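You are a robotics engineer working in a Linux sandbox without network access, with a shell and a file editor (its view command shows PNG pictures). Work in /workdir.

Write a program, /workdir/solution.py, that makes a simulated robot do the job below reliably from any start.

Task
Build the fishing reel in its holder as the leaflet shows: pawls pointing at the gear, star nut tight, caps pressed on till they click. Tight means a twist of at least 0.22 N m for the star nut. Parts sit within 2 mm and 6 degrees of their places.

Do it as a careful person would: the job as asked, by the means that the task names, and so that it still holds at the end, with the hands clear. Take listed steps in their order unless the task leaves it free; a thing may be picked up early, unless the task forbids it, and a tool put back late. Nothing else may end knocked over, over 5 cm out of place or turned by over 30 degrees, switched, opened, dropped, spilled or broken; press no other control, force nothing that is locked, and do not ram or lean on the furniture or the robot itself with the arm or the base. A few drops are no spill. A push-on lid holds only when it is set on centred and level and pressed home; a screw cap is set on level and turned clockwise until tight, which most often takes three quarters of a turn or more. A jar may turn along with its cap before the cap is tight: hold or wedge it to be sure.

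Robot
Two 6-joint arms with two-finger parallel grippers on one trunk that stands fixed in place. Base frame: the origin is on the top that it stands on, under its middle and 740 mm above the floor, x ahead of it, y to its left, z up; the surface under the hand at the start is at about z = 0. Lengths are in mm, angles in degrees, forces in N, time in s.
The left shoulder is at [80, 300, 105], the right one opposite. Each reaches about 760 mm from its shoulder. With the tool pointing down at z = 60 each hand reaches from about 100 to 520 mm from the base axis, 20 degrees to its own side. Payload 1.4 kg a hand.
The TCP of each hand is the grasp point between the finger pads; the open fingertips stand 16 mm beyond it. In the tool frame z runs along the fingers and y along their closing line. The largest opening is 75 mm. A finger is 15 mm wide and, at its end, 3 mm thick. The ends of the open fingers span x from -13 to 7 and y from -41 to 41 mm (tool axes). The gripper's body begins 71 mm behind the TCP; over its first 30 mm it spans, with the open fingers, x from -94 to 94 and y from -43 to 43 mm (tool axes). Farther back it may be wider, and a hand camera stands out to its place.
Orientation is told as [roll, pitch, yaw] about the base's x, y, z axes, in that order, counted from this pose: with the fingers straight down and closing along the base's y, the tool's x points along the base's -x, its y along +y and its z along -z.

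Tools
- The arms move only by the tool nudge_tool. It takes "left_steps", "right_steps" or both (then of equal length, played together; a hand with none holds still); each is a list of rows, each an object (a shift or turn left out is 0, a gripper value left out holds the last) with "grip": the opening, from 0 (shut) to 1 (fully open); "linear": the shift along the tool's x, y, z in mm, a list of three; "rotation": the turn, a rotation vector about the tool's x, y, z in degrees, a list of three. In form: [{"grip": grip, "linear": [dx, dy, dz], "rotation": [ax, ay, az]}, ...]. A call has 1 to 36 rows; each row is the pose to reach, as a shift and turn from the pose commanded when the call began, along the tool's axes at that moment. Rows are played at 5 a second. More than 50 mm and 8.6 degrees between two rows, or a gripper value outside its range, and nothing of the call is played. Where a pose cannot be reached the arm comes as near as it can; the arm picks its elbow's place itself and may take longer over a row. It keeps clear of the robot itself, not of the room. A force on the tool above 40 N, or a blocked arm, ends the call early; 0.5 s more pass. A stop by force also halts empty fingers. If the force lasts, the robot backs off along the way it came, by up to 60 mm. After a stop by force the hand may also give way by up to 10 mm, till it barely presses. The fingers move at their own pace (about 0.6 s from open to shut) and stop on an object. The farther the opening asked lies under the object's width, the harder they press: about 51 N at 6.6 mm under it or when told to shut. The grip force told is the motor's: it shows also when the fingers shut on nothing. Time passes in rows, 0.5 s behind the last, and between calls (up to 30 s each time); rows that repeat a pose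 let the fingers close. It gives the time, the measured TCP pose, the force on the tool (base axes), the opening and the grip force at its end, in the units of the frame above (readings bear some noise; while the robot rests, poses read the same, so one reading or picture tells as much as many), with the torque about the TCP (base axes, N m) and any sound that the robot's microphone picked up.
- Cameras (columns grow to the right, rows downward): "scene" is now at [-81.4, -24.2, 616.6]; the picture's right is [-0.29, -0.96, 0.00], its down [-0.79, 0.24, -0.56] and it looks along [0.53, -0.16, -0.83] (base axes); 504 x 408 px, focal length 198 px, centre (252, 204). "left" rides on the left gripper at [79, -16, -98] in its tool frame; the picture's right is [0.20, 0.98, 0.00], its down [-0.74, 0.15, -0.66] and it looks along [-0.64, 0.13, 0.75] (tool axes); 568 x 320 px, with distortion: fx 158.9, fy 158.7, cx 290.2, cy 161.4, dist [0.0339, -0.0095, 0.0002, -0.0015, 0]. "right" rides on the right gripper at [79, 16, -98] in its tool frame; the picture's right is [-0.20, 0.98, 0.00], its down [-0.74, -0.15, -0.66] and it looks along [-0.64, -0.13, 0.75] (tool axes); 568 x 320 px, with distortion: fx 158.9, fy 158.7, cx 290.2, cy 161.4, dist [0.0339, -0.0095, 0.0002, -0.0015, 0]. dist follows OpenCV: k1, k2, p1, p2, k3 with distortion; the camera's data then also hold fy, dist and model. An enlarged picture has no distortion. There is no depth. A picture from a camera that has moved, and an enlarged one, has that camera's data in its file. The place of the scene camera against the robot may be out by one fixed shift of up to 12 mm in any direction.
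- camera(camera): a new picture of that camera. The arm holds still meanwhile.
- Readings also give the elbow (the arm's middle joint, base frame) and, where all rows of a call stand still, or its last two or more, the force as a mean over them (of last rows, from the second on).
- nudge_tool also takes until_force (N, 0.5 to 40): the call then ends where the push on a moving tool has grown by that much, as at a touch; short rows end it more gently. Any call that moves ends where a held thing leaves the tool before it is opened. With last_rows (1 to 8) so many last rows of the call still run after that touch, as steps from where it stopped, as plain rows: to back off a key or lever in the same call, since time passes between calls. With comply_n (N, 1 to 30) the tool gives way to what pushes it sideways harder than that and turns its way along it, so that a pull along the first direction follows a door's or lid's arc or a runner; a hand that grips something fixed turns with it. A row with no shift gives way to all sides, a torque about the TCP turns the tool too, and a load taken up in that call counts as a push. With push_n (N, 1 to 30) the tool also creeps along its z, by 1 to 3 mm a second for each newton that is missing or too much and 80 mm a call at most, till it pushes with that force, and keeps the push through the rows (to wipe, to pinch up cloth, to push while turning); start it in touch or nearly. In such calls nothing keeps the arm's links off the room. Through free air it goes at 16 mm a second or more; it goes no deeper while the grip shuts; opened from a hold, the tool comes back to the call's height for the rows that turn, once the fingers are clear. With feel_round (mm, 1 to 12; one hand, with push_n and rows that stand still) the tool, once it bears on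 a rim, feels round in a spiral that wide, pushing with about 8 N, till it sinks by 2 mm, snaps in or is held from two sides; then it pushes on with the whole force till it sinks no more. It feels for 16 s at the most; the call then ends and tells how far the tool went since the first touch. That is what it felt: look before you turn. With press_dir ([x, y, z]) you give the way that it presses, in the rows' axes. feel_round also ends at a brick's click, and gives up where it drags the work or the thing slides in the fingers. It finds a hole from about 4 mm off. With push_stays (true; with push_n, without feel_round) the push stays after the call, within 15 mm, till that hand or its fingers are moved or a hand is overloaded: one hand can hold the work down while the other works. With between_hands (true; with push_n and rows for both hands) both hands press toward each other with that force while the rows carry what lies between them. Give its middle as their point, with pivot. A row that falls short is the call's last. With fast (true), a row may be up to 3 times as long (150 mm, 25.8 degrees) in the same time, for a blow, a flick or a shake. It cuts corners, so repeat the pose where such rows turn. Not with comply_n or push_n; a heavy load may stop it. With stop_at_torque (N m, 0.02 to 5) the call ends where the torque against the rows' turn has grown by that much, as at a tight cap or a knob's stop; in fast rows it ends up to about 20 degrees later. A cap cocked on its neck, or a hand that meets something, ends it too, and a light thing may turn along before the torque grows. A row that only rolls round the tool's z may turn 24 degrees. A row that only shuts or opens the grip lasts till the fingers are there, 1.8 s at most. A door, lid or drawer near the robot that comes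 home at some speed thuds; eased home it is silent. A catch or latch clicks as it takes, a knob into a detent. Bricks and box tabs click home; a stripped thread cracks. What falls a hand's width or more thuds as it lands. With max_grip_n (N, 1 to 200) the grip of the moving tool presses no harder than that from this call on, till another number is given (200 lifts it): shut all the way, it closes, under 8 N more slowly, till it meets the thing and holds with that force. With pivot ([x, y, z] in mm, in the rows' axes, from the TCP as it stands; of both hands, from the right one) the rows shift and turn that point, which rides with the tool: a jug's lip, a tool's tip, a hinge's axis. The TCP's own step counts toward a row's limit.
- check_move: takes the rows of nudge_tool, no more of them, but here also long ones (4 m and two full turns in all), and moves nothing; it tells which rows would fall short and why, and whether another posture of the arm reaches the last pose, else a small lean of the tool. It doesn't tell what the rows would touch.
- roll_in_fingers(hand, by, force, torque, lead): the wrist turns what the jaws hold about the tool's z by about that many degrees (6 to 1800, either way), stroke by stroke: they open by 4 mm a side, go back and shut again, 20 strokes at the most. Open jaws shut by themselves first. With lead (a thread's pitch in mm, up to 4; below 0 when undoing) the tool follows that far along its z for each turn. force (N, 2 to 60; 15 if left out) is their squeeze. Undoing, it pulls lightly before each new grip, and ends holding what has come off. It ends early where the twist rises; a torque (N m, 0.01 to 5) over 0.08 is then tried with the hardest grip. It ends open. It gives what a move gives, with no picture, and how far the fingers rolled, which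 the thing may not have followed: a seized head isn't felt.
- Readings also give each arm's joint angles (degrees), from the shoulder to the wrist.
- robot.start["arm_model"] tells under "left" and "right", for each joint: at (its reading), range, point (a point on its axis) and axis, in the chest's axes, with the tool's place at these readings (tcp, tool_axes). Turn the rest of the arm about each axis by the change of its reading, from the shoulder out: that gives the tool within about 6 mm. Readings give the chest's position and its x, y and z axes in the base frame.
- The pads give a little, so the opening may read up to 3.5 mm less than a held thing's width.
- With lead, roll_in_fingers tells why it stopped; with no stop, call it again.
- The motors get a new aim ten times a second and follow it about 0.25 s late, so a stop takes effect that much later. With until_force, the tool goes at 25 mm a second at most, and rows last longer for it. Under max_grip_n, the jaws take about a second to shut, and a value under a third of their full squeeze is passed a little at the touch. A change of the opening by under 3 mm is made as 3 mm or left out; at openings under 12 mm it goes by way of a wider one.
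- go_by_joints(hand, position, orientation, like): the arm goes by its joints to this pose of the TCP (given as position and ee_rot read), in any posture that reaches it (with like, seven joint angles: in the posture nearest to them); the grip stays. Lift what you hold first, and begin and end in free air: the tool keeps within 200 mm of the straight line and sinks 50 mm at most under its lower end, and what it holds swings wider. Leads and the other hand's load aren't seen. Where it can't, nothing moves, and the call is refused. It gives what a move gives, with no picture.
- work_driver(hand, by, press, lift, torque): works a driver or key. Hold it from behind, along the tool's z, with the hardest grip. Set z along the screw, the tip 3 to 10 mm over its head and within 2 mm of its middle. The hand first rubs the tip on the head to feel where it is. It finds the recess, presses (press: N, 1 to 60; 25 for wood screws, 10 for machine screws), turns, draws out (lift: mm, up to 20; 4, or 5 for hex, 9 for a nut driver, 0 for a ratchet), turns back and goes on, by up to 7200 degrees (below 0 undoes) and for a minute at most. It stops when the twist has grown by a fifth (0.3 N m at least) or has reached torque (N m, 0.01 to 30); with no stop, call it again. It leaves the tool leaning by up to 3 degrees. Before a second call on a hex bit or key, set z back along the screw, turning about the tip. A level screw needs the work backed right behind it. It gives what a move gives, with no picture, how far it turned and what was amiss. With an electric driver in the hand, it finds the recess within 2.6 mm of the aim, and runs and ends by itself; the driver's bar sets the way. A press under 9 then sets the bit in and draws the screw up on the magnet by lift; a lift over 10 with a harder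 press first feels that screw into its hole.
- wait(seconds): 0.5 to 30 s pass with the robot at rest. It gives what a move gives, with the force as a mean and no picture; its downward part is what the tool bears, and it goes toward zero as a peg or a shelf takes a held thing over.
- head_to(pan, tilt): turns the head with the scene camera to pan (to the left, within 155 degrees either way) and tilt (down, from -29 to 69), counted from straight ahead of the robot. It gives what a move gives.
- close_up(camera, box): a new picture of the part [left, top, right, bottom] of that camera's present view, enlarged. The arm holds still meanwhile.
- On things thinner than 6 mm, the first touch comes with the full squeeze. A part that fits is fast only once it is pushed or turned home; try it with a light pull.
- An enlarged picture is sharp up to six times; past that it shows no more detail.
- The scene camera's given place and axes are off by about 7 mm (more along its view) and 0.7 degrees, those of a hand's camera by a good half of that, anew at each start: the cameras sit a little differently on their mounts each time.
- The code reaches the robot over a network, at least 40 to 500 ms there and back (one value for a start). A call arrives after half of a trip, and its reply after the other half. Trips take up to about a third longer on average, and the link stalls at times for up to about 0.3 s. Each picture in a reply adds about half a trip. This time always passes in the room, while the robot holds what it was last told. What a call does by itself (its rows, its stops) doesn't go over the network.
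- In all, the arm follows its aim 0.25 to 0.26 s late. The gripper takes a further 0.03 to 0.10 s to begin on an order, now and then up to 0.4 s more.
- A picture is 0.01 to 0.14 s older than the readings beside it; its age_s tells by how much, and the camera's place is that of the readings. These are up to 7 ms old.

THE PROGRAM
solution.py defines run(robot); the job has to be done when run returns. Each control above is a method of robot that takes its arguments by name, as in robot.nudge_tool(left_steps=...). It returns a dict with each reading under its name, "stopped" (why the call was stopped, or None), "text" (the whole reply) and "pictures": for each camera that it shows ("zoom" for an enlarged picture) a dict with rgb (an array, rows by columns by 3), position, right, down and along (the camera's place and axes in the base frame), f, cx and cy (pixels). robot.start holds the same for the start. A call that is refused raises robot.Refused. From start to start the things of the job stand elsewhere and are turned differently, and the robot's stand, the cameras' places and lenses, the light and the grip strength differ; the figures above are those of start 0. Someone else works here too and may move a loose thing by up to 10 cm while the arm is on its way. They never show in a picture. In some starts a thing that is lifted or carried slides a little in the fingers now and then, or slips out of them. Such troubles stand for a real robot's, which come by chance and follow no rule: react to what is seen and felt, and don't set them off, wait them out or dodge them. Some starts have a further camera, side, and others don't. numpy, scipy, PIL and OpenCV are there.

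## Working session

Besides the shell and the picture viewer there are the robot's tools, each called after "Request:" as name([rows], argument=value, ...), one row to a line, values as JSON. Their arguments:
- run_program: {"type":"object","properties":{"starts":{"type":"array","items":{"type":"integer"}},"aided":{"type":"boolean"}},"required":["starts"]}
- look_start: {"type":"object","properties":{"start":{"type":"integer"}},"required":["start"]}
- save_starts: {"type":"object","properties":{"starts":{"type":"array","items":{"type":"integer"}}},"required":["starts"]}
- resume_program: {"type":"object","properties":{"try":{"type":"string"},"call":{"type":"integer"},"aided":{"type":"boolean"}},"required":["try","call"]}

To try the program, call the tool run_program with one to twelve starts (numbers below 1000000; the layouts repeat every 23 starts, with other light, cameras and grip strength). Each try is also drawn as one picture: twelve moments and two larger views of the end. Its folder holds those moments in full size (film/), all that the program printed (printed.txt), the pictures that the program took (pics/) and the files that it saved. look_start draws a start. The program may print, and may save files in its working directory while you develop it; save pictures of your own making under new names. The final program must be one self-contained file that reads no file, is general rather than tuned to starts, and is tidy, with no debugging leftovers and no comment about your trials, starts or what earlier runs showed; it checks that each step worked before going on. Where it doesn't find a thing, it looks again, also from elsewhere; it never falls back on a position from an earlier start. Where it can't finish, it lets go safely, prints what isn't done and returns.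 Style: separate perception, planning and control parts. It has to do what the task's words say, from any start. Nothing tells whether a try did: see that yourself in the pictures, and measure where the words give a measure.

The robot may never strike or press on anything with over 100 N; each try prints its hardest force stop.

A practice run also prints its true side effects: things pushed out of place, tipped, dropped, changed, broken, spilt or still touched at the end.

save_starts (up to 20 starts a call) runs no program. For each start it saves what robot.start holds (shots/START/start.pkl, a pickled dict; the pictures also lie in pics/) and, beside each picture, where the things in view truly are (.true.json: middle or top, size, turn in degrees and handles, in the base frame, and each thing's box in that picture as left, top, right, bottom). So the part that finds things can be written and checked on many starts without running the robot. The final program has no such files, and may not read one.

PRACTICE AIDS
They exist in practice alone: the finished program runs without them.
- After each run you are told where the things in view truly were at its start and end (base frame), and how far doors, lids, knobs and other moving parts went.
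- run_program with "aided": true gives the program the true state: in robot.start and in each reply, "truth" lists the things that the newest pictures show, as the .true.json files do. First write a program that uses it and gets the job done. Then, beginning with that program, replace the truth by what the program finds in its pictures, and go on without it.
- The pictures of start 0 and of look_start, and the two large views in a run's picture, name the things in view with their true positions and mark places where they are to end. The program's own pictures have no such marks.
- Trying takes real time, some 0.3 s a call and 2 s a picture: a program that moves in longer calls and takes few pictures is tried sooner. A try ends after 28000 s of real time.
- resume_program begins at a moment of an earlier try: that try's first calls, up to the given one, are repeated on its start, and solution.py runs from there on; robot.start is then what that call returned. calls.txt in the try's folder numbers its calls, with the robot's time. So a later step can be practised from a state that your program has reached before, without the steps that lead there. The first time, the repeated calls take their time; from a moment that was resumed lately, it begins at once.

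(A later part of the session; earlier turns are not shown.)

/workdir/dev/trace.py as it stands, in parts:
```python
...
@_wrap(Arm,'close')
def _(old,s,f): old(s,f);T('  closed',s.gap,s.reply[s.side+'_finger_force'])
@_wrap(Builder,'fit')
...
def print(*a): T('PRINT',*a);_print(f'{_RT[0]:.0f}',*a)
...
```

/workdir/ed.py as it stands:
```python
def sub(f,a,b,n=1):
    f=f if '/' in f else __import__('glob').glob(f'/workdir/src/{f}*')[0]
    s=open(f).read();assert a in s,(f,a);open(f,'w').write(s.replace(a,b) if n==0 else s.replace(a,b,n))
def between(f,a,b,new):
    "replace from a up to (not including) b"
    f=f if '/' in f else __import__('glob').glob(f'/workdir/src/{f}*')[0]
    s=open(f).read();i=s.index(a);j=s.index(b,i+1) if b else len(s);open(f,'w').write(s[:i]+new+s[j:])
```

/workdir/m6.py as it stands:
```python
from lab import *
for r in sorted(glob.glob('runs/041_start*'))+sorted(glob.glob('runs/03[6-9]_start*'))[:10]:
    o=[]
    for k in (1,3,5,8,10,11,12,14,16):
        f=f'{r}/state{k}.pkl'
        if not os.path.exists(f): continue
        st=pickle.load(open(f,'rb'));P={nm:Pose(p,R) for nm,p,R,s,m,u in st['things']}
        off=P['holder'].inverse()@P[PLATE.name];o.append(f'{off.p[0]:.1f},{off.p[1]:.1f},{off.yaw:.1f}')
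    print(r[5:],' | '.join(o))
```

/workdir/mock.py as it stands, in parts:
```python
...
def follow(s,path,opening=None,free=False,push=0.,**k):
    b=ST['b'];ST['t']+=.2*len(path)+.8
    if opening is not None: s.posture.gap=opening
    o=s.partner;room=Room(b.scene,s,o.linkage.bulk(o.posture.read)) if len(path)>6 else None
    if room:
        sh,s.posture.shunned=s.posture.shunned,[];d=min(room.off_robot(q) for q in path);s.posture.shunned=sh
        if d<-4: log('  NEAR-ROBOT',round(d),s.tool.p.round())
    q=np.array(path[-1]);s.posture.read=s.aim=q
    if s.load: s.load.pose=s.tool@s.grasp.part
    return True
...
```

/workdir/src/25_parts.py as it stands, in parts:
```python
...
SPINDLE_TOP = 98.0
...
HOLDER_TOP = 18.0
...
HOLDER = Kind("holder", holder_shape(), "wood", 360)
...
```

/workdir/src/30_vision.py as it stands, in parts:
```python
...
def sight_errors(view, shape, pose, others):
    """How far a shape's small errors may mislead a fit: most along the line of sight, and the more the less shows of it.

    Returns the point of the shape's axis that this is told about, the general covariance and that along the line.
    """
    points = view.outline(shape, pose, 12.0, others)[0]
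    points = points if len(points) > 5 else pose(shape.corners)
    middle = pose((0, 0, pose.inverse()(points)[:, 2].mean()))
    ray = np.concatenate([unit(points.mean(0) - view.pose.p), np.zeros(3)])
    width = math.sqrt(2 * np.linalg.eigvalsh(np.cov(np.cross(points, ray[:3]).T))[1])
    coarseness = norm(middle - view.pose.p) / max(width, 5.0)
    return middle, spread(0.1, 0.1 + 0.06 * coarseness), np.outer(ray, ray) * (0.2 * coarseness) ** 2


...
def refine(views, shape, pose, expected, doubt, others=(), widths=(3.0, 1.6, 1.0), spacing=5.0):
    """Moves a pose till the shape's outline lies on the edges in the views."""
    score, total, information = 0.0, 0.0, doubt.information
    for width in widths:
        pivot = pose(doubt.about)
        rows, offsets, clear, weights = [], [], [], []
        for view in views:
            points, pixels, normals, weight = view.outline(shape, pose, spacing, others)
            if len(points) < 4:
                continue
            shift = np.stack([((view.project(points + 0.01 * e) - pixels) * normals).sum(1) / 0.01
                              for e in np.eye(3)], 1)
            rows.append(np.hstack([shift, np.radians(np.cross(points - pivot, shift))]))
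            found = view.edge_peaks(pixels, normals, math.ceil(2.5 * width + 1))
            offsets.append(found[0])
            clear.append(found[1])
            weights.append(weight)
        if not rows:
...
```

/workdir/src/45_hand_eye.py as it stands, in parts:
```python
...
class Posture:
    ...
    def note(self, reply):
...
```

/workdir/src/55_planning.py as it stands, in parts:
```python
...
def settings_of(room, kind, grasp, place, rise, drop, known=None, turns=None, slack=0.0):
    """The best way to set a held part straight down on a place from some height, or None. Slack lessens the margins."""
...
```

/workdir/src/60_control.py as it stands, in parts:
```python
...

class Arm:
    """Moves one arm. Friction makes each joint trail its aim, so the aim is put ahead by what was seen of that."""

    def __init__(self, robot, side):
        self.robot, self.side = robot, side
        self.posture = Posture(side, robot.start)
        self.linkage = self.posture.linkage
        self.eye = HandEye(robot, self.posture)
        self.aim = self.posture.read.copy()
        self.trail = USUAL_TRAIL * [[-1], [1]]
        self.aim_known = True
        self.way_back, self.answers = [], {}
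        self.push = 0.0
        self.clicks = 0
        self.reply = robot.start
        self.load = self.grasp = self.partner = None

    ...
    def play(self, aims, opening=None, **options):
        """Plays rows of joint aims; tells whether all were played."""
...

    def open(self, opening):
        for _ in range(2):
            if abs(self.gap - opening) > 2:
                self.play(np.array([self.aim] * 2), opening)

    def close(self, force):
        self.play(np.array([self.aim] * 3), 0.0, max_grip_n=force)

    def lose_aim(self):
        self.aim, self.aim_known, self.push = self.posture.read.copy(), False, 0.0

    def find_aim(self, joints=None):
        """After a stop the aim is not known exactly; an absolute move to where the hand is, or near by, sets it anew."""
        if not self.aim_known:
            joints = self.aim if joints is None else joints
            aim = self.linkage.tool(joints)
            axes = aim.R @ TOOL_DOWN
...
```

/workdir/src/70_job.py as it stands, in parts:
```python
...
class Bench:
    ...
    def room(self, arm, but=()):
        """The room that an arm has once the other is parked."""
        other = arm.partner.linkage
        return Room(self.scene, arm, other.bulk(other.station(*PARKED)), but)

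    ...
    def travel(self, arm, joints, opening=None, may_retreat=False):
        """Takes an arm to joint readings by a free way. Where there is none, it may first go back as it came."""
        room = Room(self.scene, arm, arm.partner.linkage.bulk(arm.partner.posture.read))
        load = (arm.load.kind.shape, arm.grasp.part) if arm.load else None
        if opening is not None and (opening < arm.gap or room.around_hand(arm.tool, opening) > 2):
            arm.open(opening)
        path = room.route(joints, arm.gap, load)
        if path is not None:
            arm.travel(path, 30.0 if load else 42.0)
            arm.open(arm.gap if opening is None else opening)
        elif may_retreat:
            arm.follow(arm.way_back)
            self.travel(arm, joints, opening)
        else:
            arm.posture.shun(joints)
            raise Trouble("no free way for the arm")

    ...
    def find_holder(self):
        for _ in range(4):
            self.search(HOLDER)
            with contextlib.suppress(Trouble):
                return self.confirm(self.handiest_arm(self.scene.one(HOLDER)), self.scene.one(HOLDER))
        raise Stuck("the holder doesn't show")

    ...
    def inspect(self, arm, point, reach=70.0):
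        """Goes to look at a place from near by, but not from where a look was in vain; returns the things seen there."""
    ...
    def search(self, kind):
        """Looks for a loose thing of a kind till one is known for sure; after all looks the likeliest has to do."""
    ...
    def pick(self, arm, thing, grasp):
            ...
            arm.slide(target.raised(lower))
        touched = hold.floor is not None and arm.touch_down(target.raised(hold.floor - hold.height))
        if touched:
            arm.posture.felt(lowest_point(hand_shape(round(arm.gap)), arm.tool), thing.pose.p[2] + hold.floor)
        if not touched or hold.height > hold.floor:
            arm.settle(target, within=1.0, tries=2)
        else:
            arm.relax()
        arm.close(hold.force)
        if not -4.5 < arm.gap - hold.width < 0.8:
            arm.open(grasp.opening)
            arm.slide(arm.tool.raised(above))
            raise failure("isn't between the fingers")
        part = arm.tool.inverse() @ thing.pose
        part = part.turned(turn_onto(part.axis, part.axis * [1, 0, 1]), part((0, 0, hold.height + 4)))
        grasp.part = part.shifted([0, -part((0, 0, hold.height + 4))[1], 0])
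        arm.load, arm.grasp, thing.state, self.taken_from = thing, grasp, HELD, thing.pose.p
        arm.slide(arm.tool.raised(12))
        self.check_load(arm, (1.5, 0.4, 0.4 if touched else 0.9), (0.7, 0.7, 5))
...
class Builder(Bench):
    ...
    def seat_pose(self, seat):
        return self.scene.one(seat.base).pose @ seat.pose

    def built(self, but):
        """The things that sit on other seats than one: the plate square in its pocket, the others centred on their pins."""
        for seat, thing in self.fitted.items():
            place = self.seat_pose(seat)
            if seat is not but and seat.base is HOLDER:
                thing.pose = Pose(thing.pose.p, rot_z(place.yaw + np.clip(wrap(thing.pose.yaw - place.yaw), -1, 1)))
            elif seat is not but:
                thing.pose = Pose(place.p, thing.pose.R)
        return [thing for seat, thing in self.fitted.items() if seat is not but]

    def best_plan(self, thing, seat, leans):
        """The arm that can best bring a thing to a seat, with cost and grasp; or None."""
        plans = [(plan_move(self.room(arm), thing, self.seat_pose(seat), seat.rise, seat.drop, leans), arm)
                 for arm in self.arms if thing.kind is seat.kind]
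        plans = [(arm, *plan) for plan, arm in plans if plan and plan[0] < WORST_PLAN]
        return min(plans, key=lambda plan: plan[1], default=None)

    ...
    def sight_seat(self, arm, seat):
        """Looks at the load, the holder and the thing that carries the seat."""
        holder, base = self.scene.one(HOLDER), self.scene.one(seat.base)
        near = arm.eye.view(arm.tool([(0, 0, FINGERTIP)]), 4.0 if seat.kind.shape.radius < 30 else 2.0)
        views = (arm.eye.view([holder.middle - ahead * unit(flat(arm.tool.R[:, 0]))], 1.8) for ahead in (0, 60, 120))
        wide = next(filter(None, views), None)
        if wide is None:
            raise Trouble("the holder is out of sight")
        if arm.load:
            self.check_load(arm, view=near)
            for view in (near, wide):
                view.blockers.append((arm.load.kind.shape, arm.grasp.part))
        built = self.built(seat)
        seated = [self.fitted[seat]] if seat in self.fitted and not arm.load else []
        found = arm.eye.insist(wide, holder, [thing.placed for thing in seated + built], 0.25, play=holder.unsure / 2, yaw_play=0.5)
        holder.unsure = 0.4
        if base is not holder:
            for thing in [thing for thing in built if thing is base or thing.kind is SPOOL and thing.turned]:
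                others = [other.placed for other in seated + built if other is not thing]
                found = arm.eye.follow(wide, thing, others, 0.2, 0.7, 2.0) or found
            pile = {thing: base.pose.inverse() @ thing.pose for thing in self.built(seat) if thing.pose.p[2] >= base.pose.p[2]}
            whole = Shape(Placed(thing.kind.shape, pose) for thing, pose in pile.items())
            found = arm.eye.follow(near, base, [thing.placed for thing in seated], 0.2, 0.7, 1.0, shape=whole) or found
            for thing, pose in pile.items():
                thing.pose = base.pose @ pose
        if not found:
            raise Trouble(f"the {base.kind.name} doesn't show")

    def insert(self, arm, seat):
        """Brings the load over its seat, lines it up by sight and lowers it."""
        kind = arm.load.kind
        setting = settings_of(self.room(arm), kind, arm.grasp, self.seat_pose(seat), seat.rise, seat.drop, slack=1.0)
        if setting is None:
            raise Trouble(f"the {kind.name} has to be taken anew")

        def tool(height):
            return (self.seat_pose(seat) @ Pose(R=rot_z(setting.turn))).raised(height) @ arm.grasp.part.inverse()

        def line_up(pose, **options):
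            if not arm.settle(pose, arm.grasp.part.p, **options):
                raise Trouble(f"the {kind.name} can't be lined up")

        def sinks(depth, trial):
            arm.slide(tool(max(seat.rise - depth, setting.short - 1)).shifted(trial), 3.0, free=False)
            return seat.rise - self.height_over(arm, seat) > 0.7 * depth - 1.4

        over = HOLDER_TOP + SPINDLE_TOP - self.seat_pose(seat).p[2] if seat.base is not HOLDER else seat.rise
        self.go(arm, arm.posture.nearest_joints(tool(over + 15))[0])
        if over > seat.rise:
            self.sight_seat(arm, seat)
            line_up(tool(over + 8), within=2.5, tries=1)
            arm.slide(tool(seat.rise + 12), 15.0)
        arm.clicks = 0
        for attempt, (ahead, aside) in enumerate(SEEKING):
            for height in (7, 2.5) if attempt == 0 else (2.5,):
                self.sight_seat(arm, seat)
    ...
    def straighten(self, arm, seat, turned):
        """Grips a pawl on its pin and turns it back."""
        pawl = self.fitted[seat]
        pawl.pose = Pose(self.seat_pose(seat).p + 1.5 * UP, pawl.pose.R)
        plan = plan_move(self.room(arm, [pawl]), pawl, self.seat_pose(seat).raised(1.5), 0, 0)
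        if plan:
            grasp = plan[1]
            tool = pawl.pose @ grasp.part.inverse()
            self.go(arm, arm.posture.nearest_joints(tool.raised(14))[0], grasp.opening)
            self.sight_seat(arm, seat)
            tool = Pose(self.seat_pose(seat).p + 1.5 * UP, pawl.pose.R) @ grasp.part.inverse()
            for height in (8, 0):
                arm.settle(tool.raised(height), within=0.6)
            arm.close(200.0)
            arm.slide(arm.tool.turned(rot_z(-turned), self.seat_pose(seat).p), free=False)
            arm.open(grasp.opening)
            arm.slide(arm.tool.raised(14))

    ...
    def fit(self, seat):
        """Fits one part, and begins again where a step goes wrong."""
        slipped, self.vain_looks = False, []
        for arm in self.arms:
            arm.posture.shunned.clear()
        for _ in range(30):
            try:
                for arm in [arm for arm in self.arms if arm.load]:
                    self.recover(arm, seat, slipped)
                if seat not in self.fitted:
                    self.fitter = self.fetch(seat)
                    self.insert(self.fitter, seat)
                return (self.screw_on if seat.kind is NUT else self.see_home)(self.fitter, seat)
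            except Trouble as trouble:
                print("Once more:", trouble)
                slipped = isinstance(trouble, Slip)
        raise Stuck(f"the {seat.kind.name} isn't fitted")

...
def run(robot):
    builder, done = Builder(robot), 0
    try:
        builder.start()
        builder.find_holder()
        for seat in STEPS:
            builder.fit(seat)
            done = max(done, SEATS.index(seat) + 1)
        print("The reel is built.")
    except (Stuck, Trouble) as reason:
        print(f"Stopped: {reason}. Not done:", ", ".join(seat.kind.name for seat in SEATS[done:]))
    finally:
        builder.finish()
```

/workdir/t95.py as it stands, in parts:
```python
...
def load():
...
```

```bash
cd /workdir && cat > ctx.py <<'E'
import re,sys
def ctx(run,t,b,a=0,w=200,skip=()):
    L=open(f'/workdir/runs/{run}/trace.txt').read().split('\n');L=[l for l in L if not any(s in l for s in skip)]
    i=next(i for i,l in enumerate(L) if 'PRINT' in l and abs(float(l.split()[0])-t)<1.5);print('-----',run)
    for l in L[i-b:i+a+1]: print(re.sub(r' +',' ',l)[:w])
if __name__=='__main__': ctx(sys.argv[1],*map(int,sys.argv[2:]))
E
python3 ctx.py 042_start137 914 22 62; python3 ctx.py 042_start137 1752 11 2; grep -B1 -A1 "PICK.*line guard" runs/042_start132/trace.txt | cut -c1-150;  grep  "PICK.*handle " runs/042_start137/trace.txt | cut -c1-150
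```

```text
----- 042_start137
 893.6 follow #228 back plate ok 0.71 817 tool [-0. -0. -0.2] [ 0. -0. 0.] thing [0.5 0. ] -0.00
 893.6 MEASURE #229 bearing 0.73 313 [ 0.1 -0. 0. ] -0.10 0.40 rival 0.39
 893.6 ==== FIT 7 cork washer call 773 cpu 185
 893.6 plan cork washer ('left', 0.0, 10)
 897.6 travel left [[416, 37, 91]]
 900.0 follow #230 holder FAIL 0.00 0 tool [0. 0. 0.] [0. 0. 0.] thing [0. 0.] 0.00
 900.0 follow #231 washer rest ok 0.61 291 tool [-0.5 0.6 -0.9] [ 0.1 0.1 -0. ] thing [ 2.9 -3.1] 1.00
 900.0 follow #232 cork washer ok 0.77 123 tool [-0.3 0.3 -0.2] [0. 0. 0.] thing [ 1.1 -1. ] -0.00
 900.0 round #233 ['washer rest 0.66 [446.7 15.2]', 'cork washer 0.66 [445.6 16. ]'] err [-0.2 -0.2 -0.3 -0.3 1.9 -2.6 -4.6 -2.6 -1.2]
 902.3 plan cork washer ('left', 0.0, 10)
 902.3 PICK left cork washer [445.6 16. 15. ] r 478 way 8 lean 10 spare 6.00
 902.3 travel left [[443, 17, 44]]
 905.0 follow #234 cork washer ok 0.67 312 tool [-0.1 0. 0. ] [ 0.1 0. -0. ] thing [-0.3 0.5] -0.00
 906.5 slide [-0.8 0.8 -3.6] miss [ 0.9 -0.8 3.5] 0.70 F [-2.9 2.3 -0.6] tip z 31.42
 907.6 slide [-0.8 0.7 -3.5] miss [ 1.1 -0.7 1.7] 0.30 F [-2. 2.2 -1.8] tip z 29.61
 908.7 slide [-1. 0.7 -7.6] miss [-0.6 0.3 -1.2] 0.40 F [ 2.9 -2.3 0.3] tip z 20.77
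 908.7 follow #235 cork washer ok 0.63 319 tool [-0.3 0.4 -0.3] [ 0.1 0.1 -0. ] thing [ 0.1 -0.1] -0.00
 910.2 slide [ 0.9 -0.8 -3.5] miss [-1. -0.5 -0.9] 0.30 F [ 4.2 -2.9 0.7] tip z 16.14
 911.3 slide [ 1. 0.5 -3.1] miss [-0.2 0.2 -0.5] 0.20 F [ 1.9 -1.2 1. ] tip z 12.53
 912.9 closed 44.10 9.00
 912.9 TRUTH cork washer (445.0, 16.0, 31.0) -58.00
 914.4 slide [ 0. 0. 15.] miss [ 0.7 0.1 -0.6] 0.30 F [-3.6 2. -0.8] tip z 26.92
 914.4 PRINT Once more: the cork washer isn't between the fingers
 914.4 plan cork washer ('left', 0.3, 10)
 914.4 TRUTH cork washer (445.0, 16.0, 17.0) -55.00
 916.7 travel left [[417, 37, 91]]
 918.7 follow #236 holder FAIL 0.00 0 tool [0. 0. 0.] [0. 0. 0.] thing [0. 0.] 0.00
 918.7 follow #237 washer rest ok 0.60 289 tool [ 0.3 0.2 -0.4] [ 0.1 -0. 0. ] thing [-0.7 -0.4] -0.40
 918.7 follow #238 cork washer ok 0.75 122 tool [-0.2 0.3 0.1] [0. 0. 0.] thing [ 0.4 -0.9] -0.00
 918.7 round #239 ['washer rest 0.66 [446. 14.8]', 'cork washer 0.66 [445.7 15.5]'] err [-0.1 -0.2 -0.3 -0.1 2. -2.5 -4.4 -2.9 -1.5]
 920.9 plan cork washer ('left', 0.3, 10)
 920.9 PICK left cork washer [445.7 15.5 15. ] r 479 way -21 lean 10 spare 6.00
 920.9 travel left [[444, 17, 44]]
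 924.2 follow #240 cork washer ok 0.66 281 tool [0.1 0.2 0.2] [0.1 0. 0. ] thing [-1.1 -0.5] -0.00
 926.1 slide [-1.1 -2.5 -8.3] miss [-0.6 1.4 -2.4] 0.20 F [-2.5 2.6 -0.9] tip z 19.52
 926.1 follow #241 cork washer ok 0.64 288 tool [-0. 0.3 0.1] [0.1 0.1 0. ] thing [-0.1 -0.1] 0.00
 927.6 slide [ 0.5 -1.8 -2.7] miss [ 0.9 -0.5 2. ] 0.30 F [-1.8 1.4 -0.5] tip z 18.95
 928.7 slide [-0.9 0.4 -6. ] miss [-0.3 0.4 -1.7] 0.30 F [1.2 0. 1.4] tip z 11.24
 929.9 slide [ 0.2 -0.4 1.7] miss [-0.1 0.1 -1.5] 0.20 F [ 1. -0.6 -0.2] tip z 11.47
 931.4 closed 43.20 14.80
 934.1 slide [ 0. 0. 15.] miss [0.7 0.1 0.2] 0.40 F [-2.6 2.5 -1.5] tip z 26.75
 934.1 PRINT Once more: the cork washer isn't between the fingers
 934.1 plan cork washer ('left', 0.3, 10)
 936.3 travel left [[416, 35, 91]]
 938.7 follow #242 holder FAIL 0.00 0 tool [0. 0. 0.] [0. 0. 0.] thing [0. 0.] 0.00
 938.7 follow #243 washer rest ok 0.61 296 tool [ 0. -0.9 -0.3] [-0.1 -0. -0.1] thing [0.7 1.9] 0.30
 938.7 follow #244 cork washer ok 0.76 122 tool [-0.5 -0.4 0.1] [-0. 0.1 -0. ] thing [1.7 1.8] -0.00
 938.7 round #245 ['washer rest 0.66 [446.7 16.7]', 'cork washer 0.66 [446.1 16.6]'] err [-0.2 -0.2 -0.3 0. 2. -2.5 -4.3 -3.7 -1.5]
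 940.9 plan cork washer ('left', 0.3, 10)
 940.9 PICK left cork washer [446.1 16.6 15. ] r 478 way 38 lean 10 spare 6.00
 940.9 travel left [[443, 16, 44]]
 944.6 follow #246 cork washer ok 0.67 279 tool [-0.1 -0. 0.2] [-0. 0.1 -0. ] thing [-0.4 0.6] -0.00
 946.5 slide [ 0. 0.8 -8.1] miss [ 0.1 0.1 -0.5] 0.10 F [ 0.2 -0.7 0.6] tip z 21.45
 946.5 follow #247 cork washer ok 0.65 287 tool [-0. -0. 0.1] [-0. 0. -0.] thing [-0.1 0. ] -0.00
 948.1 slide [-0.2 -0.1 -4.5] miss [ 0.2 -0.5 1.2] 0.10 F [ 3.1 -1.6 0.8] tip z 18.22
 949.2 slide [-0.2 0.5 -5.2] miss [-0.5 -0.5 -0.2] 0.30 F [ 3. -2.2 0. ] tip z 12.84
 949.2 TRUTH cork washer (445.0, 17.0, 17.0) -55.00
 951.4 closed 33.10 15.60
 951.4 TRUTH cork washer (445.0, 17.0, 26.0) -55.00
 952.9 slide [ 0. 0. 12.] miss [-0.3 0.2 -2.5] 0.20 F [-3. 2.4 -1.1] load z 24.51
 952.9 held #248 cork washer 0.64 gap 33.10 d [-0.2 0.3 -0.4] [-0.2 -0.3 -0.5] wide 0.64
 952.9 travel left [[442, 16, 70], [232, 163, 145], [285, 121, 145]]
 952.9 TRUTH cork washer (290.0, 121.0, 134.0) -86.00
 959.8 held #249 cork washer 0.62 gap 33.10 d [-0. -0. -0.] [-0. -0.1 0. ] wide 0.55
 959.8 follow #250 holder ok 0.59 308 tool [2.1 0.6 1. ] [ 0. -0.4 0.1] thing [-0. -0.] -0.10
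 959.8 follow #251 back plate ok 0.74 430 tool [ 0.1 0.1 -0.4] [-0.1 -0. -0. ] thing [-0.4 -0.2] -0.10
 959.8 follow #252 back plate ok 0.71 682 tool [-0. 0. -0.2] [-0. -0. 0.] thing [ 0.3 -0. ] -0.00
 959.8 TRUTH cork washer (287.0, 121.0, 123.0) -87.00 tilt 1
 962.4 slide [-3.9 -0.9 -8.2] miss [ 0.6 0.5 -2.9] 0.40 F [-0.2 0.6 0.5] load z 120.10
 962.4 held #253 cork washer 0.59 gap 33.10 d [-0. -0. 0.] [ 0. -0.1 0. ] wide 0.54
 962.4 follow #254 holder ok 0.66 330 tool [ 0.1 -0.1 0.3] [-0. -0. 0.] thing [-0. 0.] -0.10
 962.4 follow #255 back plate ok 0.76 450 tool [ 0. 0. -0.1] [-0. -0. -0.] thing [-0.4 0. ] -0.00
 962.4 follow #256 back plate ok 0.67 966 tool [-0. 0. -0.1] [-0. -0. 0.] thing [0.4 0. ] -0.10
 962.4 TRUTH cork washer (285.0, 120.0, 119.0) -87.00 tilt 1
 964.7 slide [-0.8 -0.4 -1.8] miss [-0.6 0.1 -1.4] 0.20 F [ 1.9 -1.3 0.2] load z 117.07
 964.7 held #257 cork washer 0.61 gap 33.10 d [ 0. 0. -0.] [-0. -0. 0.] wide 0.56
 964.7 follow #258 holder ok 0.66 337 tool [-0.2 0.1 0.1] [0. 0. 0.] thing [0.1 0. ] -0.00
 964.7 follow #259 back plate ok 0.76 472 tool [ 0. -0. -0.1] [-0. -0. -0.] thing [-0.3 0.1] 0.10
 964.7 follow #260 back plate ok 0.69 1098 tool [-0. -0. -0.1] [-0. -0. 0.] thing [0.5 0. ] -0.00
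 964.7 TRUTH cork washer (286.0, 120.0, 120.0) -87.00 tilt 1
 967.0 slide [ 1. -0.1 1. ] miss [-0.6 0.2 0.1] 0.30 F [-2.1 1.3 -1.3] load z 118.13
 967.0 TRUTH cork washer (285.0, 120.0, 120.0) -87.00 tilt 1
 968.1 slide [ 0.5 -0.1 -0.1] miss [-0.5 0.3 -0. ] 0.30 F [ 1.6 -0.8 0.3] load z 117.97
 969.1 slide [ 0.5 -0.3 0. ] miss [-0.9 0.3 -0.3] 0.10 F [-1.9 1.4 -0.5] load z 117.65
 969.1 TRUTH cork washer (287.0, 120.0, 120.0) -87.00 tilt 1
----- 042_start137
1738.4 TRUTH reel handle (313.0, 100.0, 143.0) 126.00 tilt 5
1744.8 held #455 handle 0.69 gap 16.80 d [-0. -0.1 -0. ] [ 0.1 -0.1 0. ] wide 0.70
1744.8 follow #456 holder ok 0.71 379 tool [ 1.5 -0.8 -2.1] [-0.6 -0.4 0.2] thing [0. 0.] 0.00
1744.8 follow #457 spool ok 0.76 367 tool [-0.3 0.4 -0.4] [-0.1 -0.1 0. ] thing [-0.1 -0.3] 0.10
1744.8 follow #458 spool ok 0.81 417 tool [ 0. 0.2 -0.1] [-0.1 0. -0. ] thing [-0.1 -0.4] 0.10
1744.8 TRUTH reel handle (305.0, 93.0, 137.0) 126.00 tilt 3
1747.6 slide [-13.8 -17. -7.4] miss [ 8.9 10.1 1.5] 3.30 F [ 0.3 0.2 -0.3] load z 125.46
1748.6 TRUTH reel handle (304.0, 92.0, 138.0) 126.00 tilt 3
1750.1 slide [-8.3 -9.4 -1.4] miss [7.8 8.3 1.8] 2.60 F [-1.4 -1.9 -0.9] load z 125.77
1750.1 TRUTH reel handle (305.0, 93.0, 138.0) 126.00 tilt 3
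1751.7 slide [-7.3 -7.8 -1.7] miss [ 7.5 10. 2.2] 3.00 F [1.1 1.4 1. ] load z 126.16
1751.7 PRINT Once more: the handle can't be lined up
1751.7 TRUTH reel handle (314.0, 104.0, 151.0) 127.00 tilt 6
1753.2 slide [ 0. 0. 12.] miss [ 9.6 11.1 1.6] 3.40 F [-2.6 -1.7 -1.8] load z 139.78
1723.5  plan line guard ('right', 5.7, -8)
1723.5 PICK right line guard [ 144.  -196.6    0. ] r 133 way -65 lean -8 spare 6.00
1723.5  travel right [[216, -180, 219], [203, -166, 203], [145, -197, 67]]
--
1781.1  plan line guard ('right', 1.6, 10)
1781.1 PICK right line guard [340.7 -29.9   0. ] r 389 way -28 lean 10 spare 6.00
1782.4  travel right [[338, -30, 67]]
1606.0 PICK right handle [ 548.7 -236.     0. ] r 492 way 52 lean 10 spare 6.00
1666.8 PICK left handle [238.1 -30.2   0. ] r 375 way 1 lean 24 spare 6.00
1727.7 PICK right handle [ 185.5 -313.2    0. ] r 126 way -54 lean -8 spare 6.00
1790.9 PICK left handle [340.5 -29.2   0. ] r 432 way 4 lean 10 spare 6.00
1857.8 PICK left handle cap [482.1 249.7   0. ] r 425 way 6 lean 17 spare 6.00
1921.9 PICK left handle cap [504.1 472.    0. ] r 476 way 54 lean 10 spare 6.00
```

```bash
cd /workdir && cat > e2.py <<'E'
from ed import *
sub('30','width = math.sqrt(2 * np.linalg.eigvalsh(np.cov(np.cross(points, ray[:3]).T))[1])','width = math.sqrt(2 * abs(np.linalg.eigvalsh(np.cov(np.cross(points, ray[:3]).T))[1]))')
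sub('30','''            if len(points) < 4:
                continue''','''            if len(points) < 4 or not weight.any():
                continue''')
between('60','    def open(self, opening):','    def lose_aim','''    def open(self, opening):
        for _ in range(2):
            if self.squeezing or abs(self.gap - opening) > 2:
                self.squeezing = False
                self.play(np.array([self.aim] * 2), opening)

    def close(self, hold):
        """Shuts the fingers for a hold, and gives them time if they are slow; tells whether they stop at its width."""
        self.squeezing = True
        self.play(np.array([self.aim] * 3), 0.0, max_grip_n=hold.force)
        for _ in range(3):
            if self.gap > hold.width + 0.8:
                self.note(self.robot.wait(seconds=0.7))
        return -4.5 < self.gap - hold.width < 0.8

''')
sub('60','''        self.aim_known = True
        self.way_back''','''        self.aim_known, self.squeezing = True, False
        self.way_back''')
sub('60','''class Arm:''','''SETBACKS = (Trouble, ArithmeticError, ValueError, IndexError, cv2.error)  # a poor view may leave nothing to compute with


class Arm:''')
sub('70','''        arm.close(hold.force)
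        if not -4.5 < arm.gap - hold.width < 0.8:
''','''        if not arm.close(hold):
''')
sub('70','arm.close(200.0)','arm.close(grasp.hold)',0)
sub('70','''            arm.open(arm.gap if opening is None else opening)
''','''            if opening is not None:
                arm.open(opening)
''')
sub('70','except Trouble as trouble:','except SETBACKS as trouble:')
sub('70','except (Stuck, Trouble) as reason:','except (Stuck, *SETBACKS) as reason:')
sub('70','''            self.search(HOLDER)
            with contextlib.suppress(Trouble):
''','''            with contextlib.suppress(*SETBACKS):
                self.search(HOLDER)
''')
sub('70','''            with contextlib.suppress(Trouble):
                return self.inspect(arm, point, reach)''','''            with contextlib.suppress(*SETBACKS):
                return self.inspect(arm, point, reach)''')
sub('70','''    def built(self, but):''','''    def approach(self, seat):
        """How far above its seat a part is clear of all that is built."""
        return seat.rise if seat.base is HOLDER else HOLDER_TOP + SPINDLE_TOP - self.seat_pose(seat).p[2]

    def built(self, but):''')
sub('70','self.seat_pose(seat), seat.rise, seat.drop, leans), arm)','self.seat_pose(seat), self.approach(seat), seat.drop, leans), arm)')
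sub('70','''        kind = arm.load.kind
        setting = settings_of(self.room(arm), kind, arm.grasp, self.seat_pose(seat), seat.rise, seat.drop, slack=1.0)''','''        kind, over = arm.load.kind, self.approach(seat)
        setting = settings_of(self.room(arm), kind, arm.grasp, self.seat_pose(seat), over, seat.drop, slack=1.0)''')
sub('70','''        over = HOLDER_TOP + SPINDLE_TOP - self.seat_pose(seat).p[2] if seat.base is not HOLDER else seat.rise
''','')
E
python3 e2.py; grep -n "\.open(" src/*.py; grep -n "over > seat.rise" src/70*; sed -i 's/^def _close(s,f): s.posture.gap=ST\[.w.\]/def _close(s,f): s.posture.gap=ST["w"];return True/' mock.py; sed -i "s/^def _(old,s,f): old(s,f);T('  closed',s.gap,s.reply\[s.side+'_finger_force'\])/def _(old,s,f): r=old(s,f);T('  closed',s.gap,s.reply[s.side+'_finger_force']);return r/" dev/trace.py; grep -n "closed" dev/trace.py mock.py; grep -n _close mock.py
```

```text
src/70_job.py:50:            arm.open(opening)
src/70_job.py:55:                arm.open(opening)
src/70_job.py:201:            arm.open(HOLDS[thing.kind][0].width + 12)
src/70_job.py:252:            arm.open(grasp.opening)
src/70_job.py:424:        arm.open(opening)
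src/70_job.py:596:            arm.open(grasp.opening)
src/70_job.py:650:            arm.open(62)
src/70_job.py:730:            arm.open(arm.grasp.hold.width + 7)
534:        if over > seat.rise:
dev/trace.py:101:def _(old,s,f): r=old(s,f);T('  closed',s.gap,s.reply[s.side+'_finger_force']);return r
58:def _close(s,f): s.posture.gap=ST["w"];return True
59:Arm.close=_close
```

```bash
cd /workdir && python3 - <<'E'
import pickle,glob,numpy as np
for f in sorted(glob.glob('runs/042*/state16.pkl')):
    st=pickle.load(open(f,'rb'));print(f,max((abs(np.linalg.det(R)-1),nm) for nm,p,R,*_ in st['things']))
from ed import *
sub('70','''            for thing, pose in pile.items():
                thing.pose = base.pose @ pose
''','''            for thing in pile.keys() - {base}:
                thing.pose = base.pose @ pile[thing]
''')
sub('70','if over > seat.rise:','if over > seat.rise + 1:')
E
sed -i "s/runs\/041_start\*/runs\/042_start*/; s/+sorted(glob.glob('runs\/03\[6-9\]_start\*'))\[:10\]//" m6.py; python3 m6.py; cat dig.py | head -40
```

```text
runs/042_start116/state16.pkl (np.float64(2.8887283017531296e-05), 'bearing')
runs/042_start121/state16.pkl (np.float64(3.823063688146444e-05), 'bearing')
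runs/042_start123/state16.pkl (np.float64(1.9795369927355644e-05), 'sleeve')
runs/042_start124/state16.pkl (np.float64(4.126490816602768e-06), 'bearing')
runs/042_start126/state16.pkl (np.float64(4.39403449725706e-06), 'spindle cap')
runs/042_start127/state16.pkl (np.float64(1.1042670303940127e-05), 'bearing')
runs/042_start129/state16.pkl (np.float64(2.626131708571844e-05), 'bearing')
runs/042_start132/state16.pkl (np.float64(0.00015053381124352505), 'pressure plate')
runs/042_start136/state16.pkl (np.float64(1.0174006968011184e-06), 'cork washer')
runs/042_start137/state16.pkl (np.float64(2.315260021812371e-05), 'sleeve')
042_start116 0.0,0.0,-0.1 | 0.3,0.7,-0.3 | -0.6,1.4,-0.2 | -0.7,1.5,-0.3 | -0.8,1.3,0.2 | -1.4,-0.2,-1.0 | -1.4,0.7,-1.1 | -1.2,0.7,-0.9 | -0.9,0.8,-0.9
042_start119 0.0,0.0,-0.1 | 0.3,-0.3,0.2 | -0.3,0.8,-0.2
042_start121 0.0,0.0,-0.2 | 0.4,-0.3,0.2 | -0.1,0.2,0.1 | -0.7,1.1,-0.0 | -1.0,1.1,-0.2 | -1.2,0.8,-1.0 | -1.3,1.0,-1.0 | -1.5,0.8,-0.8 | -0.9,0.5,-1.0
042_start123 0.0,0.0,-0.1 | -1.2,0.8,-0.2 | -0.7,1.2,-0.4 | -0.6,1.2,-0.0 | -0.3,1.2,-0.3 | -0.9,-1.2,-0.2 | -0.7,-0.2,-0.9 | -0.7,-0.4,-0.7 | -0.7,-0.2,-0.5
042_start124 0.0,0.0,-0.3 | 0.4,1.5,-0.3 | 0.6,-0.0,-0.2 | -0.7,0.5,-0.3 | -0.7,0.6,-0.5 | -0.8,-1.5,-0.8 | -0.3,-0.5,-0.6 | -0.6,-0.7,-0.6 | -0.2,-0.3,-0.9
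042_start126 0.0,0.0,-0.2 | 0.3,0.4,-0.3 | -0.6,0.5,-0.4 | -1.1,0.7,0.1 | -1.0,0.5,-0.1 | -0.9,-0.7,-1.0 | -1.1,0.2,-0.9 | -2.7,-0.4,-0.8 | -2.2,0.1,-0.8
042_start127 0.0,0.0,0.1 | -1.3,-0.5,-0.6 | -1.7,-0.0,-0.3 | -1.6,0.8,-0.7 | -1.4,0.7,-0.6 | -1.5,-0.0,-1.2 | -1.5,0.5,-1.0 | -1.3,0.6,-0.9 | -1.5,1.6,-0.9
042_start129 0.0,0.0,-0.1 | -0.2,-0.1,-0.1 | 1.0,-0.1,0.0 | 0.9,0.6,-0.3 | 0.7,0.4,-0.2 | -0.6,1.1,-1.0 | 0.4,1.1,-0.9 | 0.2,1.2,-0.8 | 0.8,1.3,-0.5
042_start132 0.0,0.0,-0.1 | -0.3,-0.2,-0.3 | 1.1,0.0,0.0 | 0.8,1.2,0.3 | 0.6,1.1,0.0 | -1.2,0.9,-1.2 | 0.2,1.0,-0.9 | 0.5,0.7,-0.8 | 0.7,0.5,-0.1
042_start136 0.0,0.0,-0.1 | 1.0,1.3,-0.2 | 0.2,1.7,-0.4 | -0.4,1.9,-0.8 | -0.4,1.8,-0.1 | -0.8,0.9,-0.9 | -0.7,1.7,-0.8 | -1.0,1.5,-0.3 | -0.3,1.6,-0.3
042_start137 0.0,0.0,-0.2 | 0.4,1.8,0.6 | 0.1,1.9,0.4 | -0.1,2.3,0.7 | 0.1,2.1,0.5 | -1.4,0.6,-0.9 | -0.4,0.4,-0.9 | -1.4,1.2,-0.8 | -1.1,1.0,-1.0
import sys,glob,re,numpy as np
# stat.py RUN : per-start digest
for d in sorted(glob.glob(f'runs/{sys.argv[1]}*')):
    L=open(d+'/trace.txt').read().split('\n');print('==',d[5:],end=' ');first=False;out=[];fit=''
    for l in L:
        l=re.sub(r'\s+',' ',l.replace('[ ','[')).strip()
        if '==== FIT' in l: fit=l.split()[3]
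        if 'closed' in l: first=True
        m=re.search(r'held (#\d+) (.*?) ([\d.]+) gap ([\d.]+) d \[(.*?)\] \[(.*?)\]',l)
        if m:
            dd=np.array(m[5].split(),float);r=np.array(m[6].split(),float)
            if float(m[3])<.35 or np.linalg.norm(dd)>(3 if first else .7) or np.linalg.norm(r[:2])>(3 if first else 1.2): out.append(f'{fit}: '+l)
            first=False
        if re.search('PRINT|TEXT|DRAG|SET_DOWN|PRESS|TURN|RECOVER',l): out.append(f'{fit}: '+l[:int(sys.argv[2]) if len(sys.argv)>2 else 130])
    print('last fit',fit,L[-2][:30]);[print('  ',o) for o in out]
```

```bash
cd /workdir && python3 dig.py 042 150 | grep -v "SET_DOWN\|PRINT\|lick" | cut -c1-170 | head -120
```

```text
== 042_start116 last fit 16 1550.8 END cpu 244.04
   2: 261.9 held #79 pawl 0.00 gap 13.40 d [0. 0. 0.] [0. 0. 0.] wide 0.00
   2: 263.4 held #83 pawl 0.00 gap 13.40 d [0. 0. 0.] [0. 0. 0.] wide 0.00
   2: 264.9 held #87 pawl 0.00 gap 13.40 d [0. 0. 0.] [0. 0. 0.] wide 0.00
   4: 402.0 PRESS
   6: 575.4 PRESS
   11: 1231.1 TEXT heard: snap
   14: 1387.8 TEXT heard: snap
   15: 1433.7 TEXT heard: snap
== 042_start119 last fit 6  730.7 END cpu 98.66
   0: 155.1 held #26 back plate 0.37 gap 10.30 d [-2.1 1.3 -1.7] [-3.1 -0.8 -0.9] wide 0.33
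   4: 576.0 PRESS
== 042_start121 last fit 16 1599.1 END cpu 225.51
   4: 459.0 PRESS
   5: 533.0 held #162 spool 0.52 gap 34.20 d [1.2 -0.2 6.7] [0.4 -2.5 0.2] SLID from 0.25
   6: 643.6 PRESS
   11: 1292.3 TEXT heard: snap
   14: 1470.2 TEXT heard: snap
   15: 1526.7 TEXT heard: snap
== 042_start123 last fit 16 2171.9 END cpu 229.80
   4: 789.0 PRESS
   6: 1047.1 PRESS
   10: 1322.3 held #310 star nut 0.64 gap 42.50 d [-4.5 -0.3 0.5] [0.8 -0.8 1.5] wide 0.64
   11: 1797.4 TEXT heard: snap
   14: 2003.5 TEXT heard: snap
   15: 2074.8 TEXT heard: snap
== 042_start124 last fit 16 2402.9 END cpu 229.71
   0: 134.8 held #28 back plate 0.68 gap 11.20 d [0.3 -0.2 3.8] [0.2 -0.3 0. ] SLID from 0.36
   1: 241.8 TURN -3.16
   2: 364.8 held #89 pawl 0.31 gap 13.30 d [0. 0.2 -0. ] [-0. -0. -0.3] wide 0.35
   2: 368.1 held #93 pawl 0.00 gap 13.30 d [0. 0. 0.] [0. 0. 0.] wide 0.00
   3: 406.1 DRAG gear r 753 ('lean', 66, 'q', array([10, 79, 32, 0, -9, 91]), 'style', (19.85, 90), 'len', 45)
   3: 429.6 DRAG gear r 718 ('lean', 56, 'q', array([8, 71, 38, 10, 4, 84]), 'style', (19.85, 90), 'len', 45)
   3: 447.2 DRAG gear r 680 ('lean', 44, 'q', array([8, 67, 37, 28, 3, 83]), 'style', (19.85, 90), 'len', 45)
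   4: 755.8 PRESS
   1: 811.0 TURN -3.29
   1: 843.5 TURN 3.57
   6: 1061.7 PRESS
   11: 1939.3 TEXT heard: snap
   14: 2182.7 TEXT heard: snap
   15: 2254.3 TEXT heard: snap
   16: 2335.4 PRESS
   16: 2363.8 PRESS
== 042_start126 last fit 16 1614.0 END cpu 215.55
   2: 228.4 held #83 pawl 0.00 gap 13.30 d [0. 0. 0.] [0. 0. 0.] wide 0.00
   4: 316.4 held #117 bearing 0.73 gap 22.60 d [3.7 -0.1 -1.3] [0. -0.1 0.7] wide 0.73
   4: 388.8 PRESS
   6: 492.9 DRAG bearing r 719 ('lean', 52, 'q', array([2, 72, 35, 18, -7, 97]), 'style', (15.000000000000002, 90), 'len', 45)
   6: 510.8 DRAG bearing r 681 ('lean', 44, 'q', array([ 8, 68, 36, 28, -1, -85]), 'style', (15.000000000000002, 90), 'len', 44)
   6: 624.4 PRESS
   11: 1300.8 TEXT heard: snap
   14: 1461.6 TEXT heard: snap
   15: 1537.9 TEXT heard: snap
   16: 1586.1 PRESS
== 042_start127 last fit 16 1920.3 END cpu 244.59
   2: 320.2 held #80 pawl 0.32 gap 13.00 d [0. -0. 0.] [-0. 0. 1.2] wide 0.26
   3: 351.0 DRAG gear r 733 ('lean', 66, 'q', array([ 5, 79, 28, 9, -5, -63]), 'style', (3, 66), 'len', 45)
   3: 367.5 DRAG gear r 691 ('lean', 48, 'q', array([0, 68, 39, 28, -9, 98]), 'style', (19.85, 90), 'len', 45)
   3: 390.6 DRAG gear r 645 ('lean', 39, 'q', array([ 6, 60, 50, 34, -4, -84]), 'style', (19.85, 90), 'len', 25)
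   4: 508.8 DRAG bearing r 646 ('lean', 40, 'q', array([ 1, 67, 36, 40, -4, -84]), 'style', (15.000000000000002, 90), 'len', 26)
   2: 621.4 TURN -16.78
   2: 656.2 TURN -21.78
   6: 784.7 DRAG bearing r 760 ('lean', 68, 'q', array([18, 82, 30, 3, 8, -92]), 'style', (-3, 90), 'len', 45)
   6: 799.9 DRAG bearing r 751 ('lean', 66, 'q', array([18, 81, 23, 12, 7, -68]), 'style', (0, 66), 'len', 45)
   6: 821.7 DRAG bearing r 696 ('lean', 52, 'q', array([11, 72, 34, 24, 1, 89]), 'style', (15.000000000000002, 90), 'len', 45)
   6: 844.2 DRAG bearing r 644 ('lean', 40, 'q', array([12, 64, 42, 37, 0, 88]), 'style', (15.000000000000002, 90), 'len', 24)
   6: 956.1 PRESS
   11: 1593.9 TEXT heard: snap
   14: 1799.2 TEXT heard: snap
   15: 1851.0 TEXT heard: snap
== 042_start129 last fit 16 2142.8 END cpu 223.00
   4: 593.3 PRESS
   6: 791.2 PRESS
   8: 907.5 DRAG pressure plate r 746 ('lean', 66, 'q', array([ 1, 74, 39, 1, -10, 69]), 'style', (3, 66), 'len', 22)
   8: 928.6 DRAG pressure plate r 728 ('lean', 59, 'q', array([ 0, 71, 40, 11, 20, -80]), 'style', (3, 66), 'len', 45)
   8: 955.0 DRAG pressure plate r 689 ('lean', 48, 'q', array([ 0, 68, 39, 27, 17, -107]), 'style', (20.15, 90), 'len', 45)
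   8: 978.2 DRAG pressure plate r 646 ('lean', 48, 'q', array([-8, 68, 39, 29, 22, 65]), 'style', (20.15, 90), 'len', 26)
   10: 1541.5 TEXT stopped in row 5 (right hand): the torque grew by the amount asked; the commanded pose is now the measured one
   11: 1685.9 TEXT heard: snap
   14: 1871.1 TEXT heard: snap
   15: 1928.1 TEXT heard: snap
   16: 1965.2 TEXT stopped in row 7 (right hand): the held thing left the tool; the commanded pose is now the measured one
   16: 2110.3 PRESS
== 042_start132 last fit 16 1831.7 END cpu 222.05
   4: 420.9 PRESS
   6: 577.8 PRESS
   11: 1200.2 DRAG spindle cap r 717 ('lean', 58, 'q', array([-9, 73, 37, 12, -5, -82]), 'style', (12.500000000000002, 90), 'len', 45)
   11: 1217.2 DRAG spindle cap r 670 ('lean', 44, 'q', array([-8, 67, 38, 31, -4, -80]), 'style', (12.500000000000002, 90), 'len', 45)
   11: 1309.8 TEXT heard: snap
   12: 1322.6 DRAG handle r 659 ('lean', 42, 'q', array([ 4, 65, 38, 35, -4, -81]), 'style', (12.0, 90), 'len', 39)
   13: 1447.7 DRAG handle r 692 ('lean', 50, 'q', array([-17, 68, 38, 25, -5, -82]), 'style', (12.0, 90), 'len', 45)
   13: 1465.0 DRAG handle r 646 ('lean', 40, 'q', array([-17, 61, 45, 35, -4, -81]), 'style', (12.0, 90), 'len', 26)
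   14: 1611.0 TEXT heard: snap
   15: 1710.0 TEXT heard: snap
== 042_start136 last fit 16 1908.8 END cpu 243.38
   1: 194.2 held #47 pawl 0.00 gap 13.30 d [0. 0. 0.] [0. 0. 0.] wide 0.00
   1: 195.7 held #51 pawl 0.00 gap 13.30 d [0. 0. 0.] [0. 0. 0.] wide 0.00
   1: 197.2 held #55 pawl 0.00 gap 13.30 d [0. 0. 0.] [0. 0. 0.] wide 0.00
   3: 306.4 TEXT stopped in row 4 (left hand): the held thing left the tool; the commanded pose is now the measured one
   4: 450.1 PRESS
   5: 521.3 held #167 spool 0.66 gap 35.40 d [1.4 -0. 2.2] [0.1 1.4 0.7] SLID from 0.50
   6: 610.6 PRESS
   11: 1431.4 TEXT heard: snap
   14: 1749.1 TEXT heard: snap
   15: 1796.1 TEXT heard: snap
== 042_start137 last fit 16 2082.0 END cpu 319.53
   1: 305.4 TURN -5.38
   1: 319.8 TURN -4.03
   4: 664.9 PRESS
   6: 856.4 PRESS
   11: 1581.9 TEXT heard: snap
   14: 1899.4 TEXT heard: snap
   15: 1965.1 TEXT heard: snap
   16: 1998.6 held #547 line guard 0.63 gap 10.70 d [1.7 0. 12. ] [-0.2 -1.4 -0.2] SLID from 0.25
```

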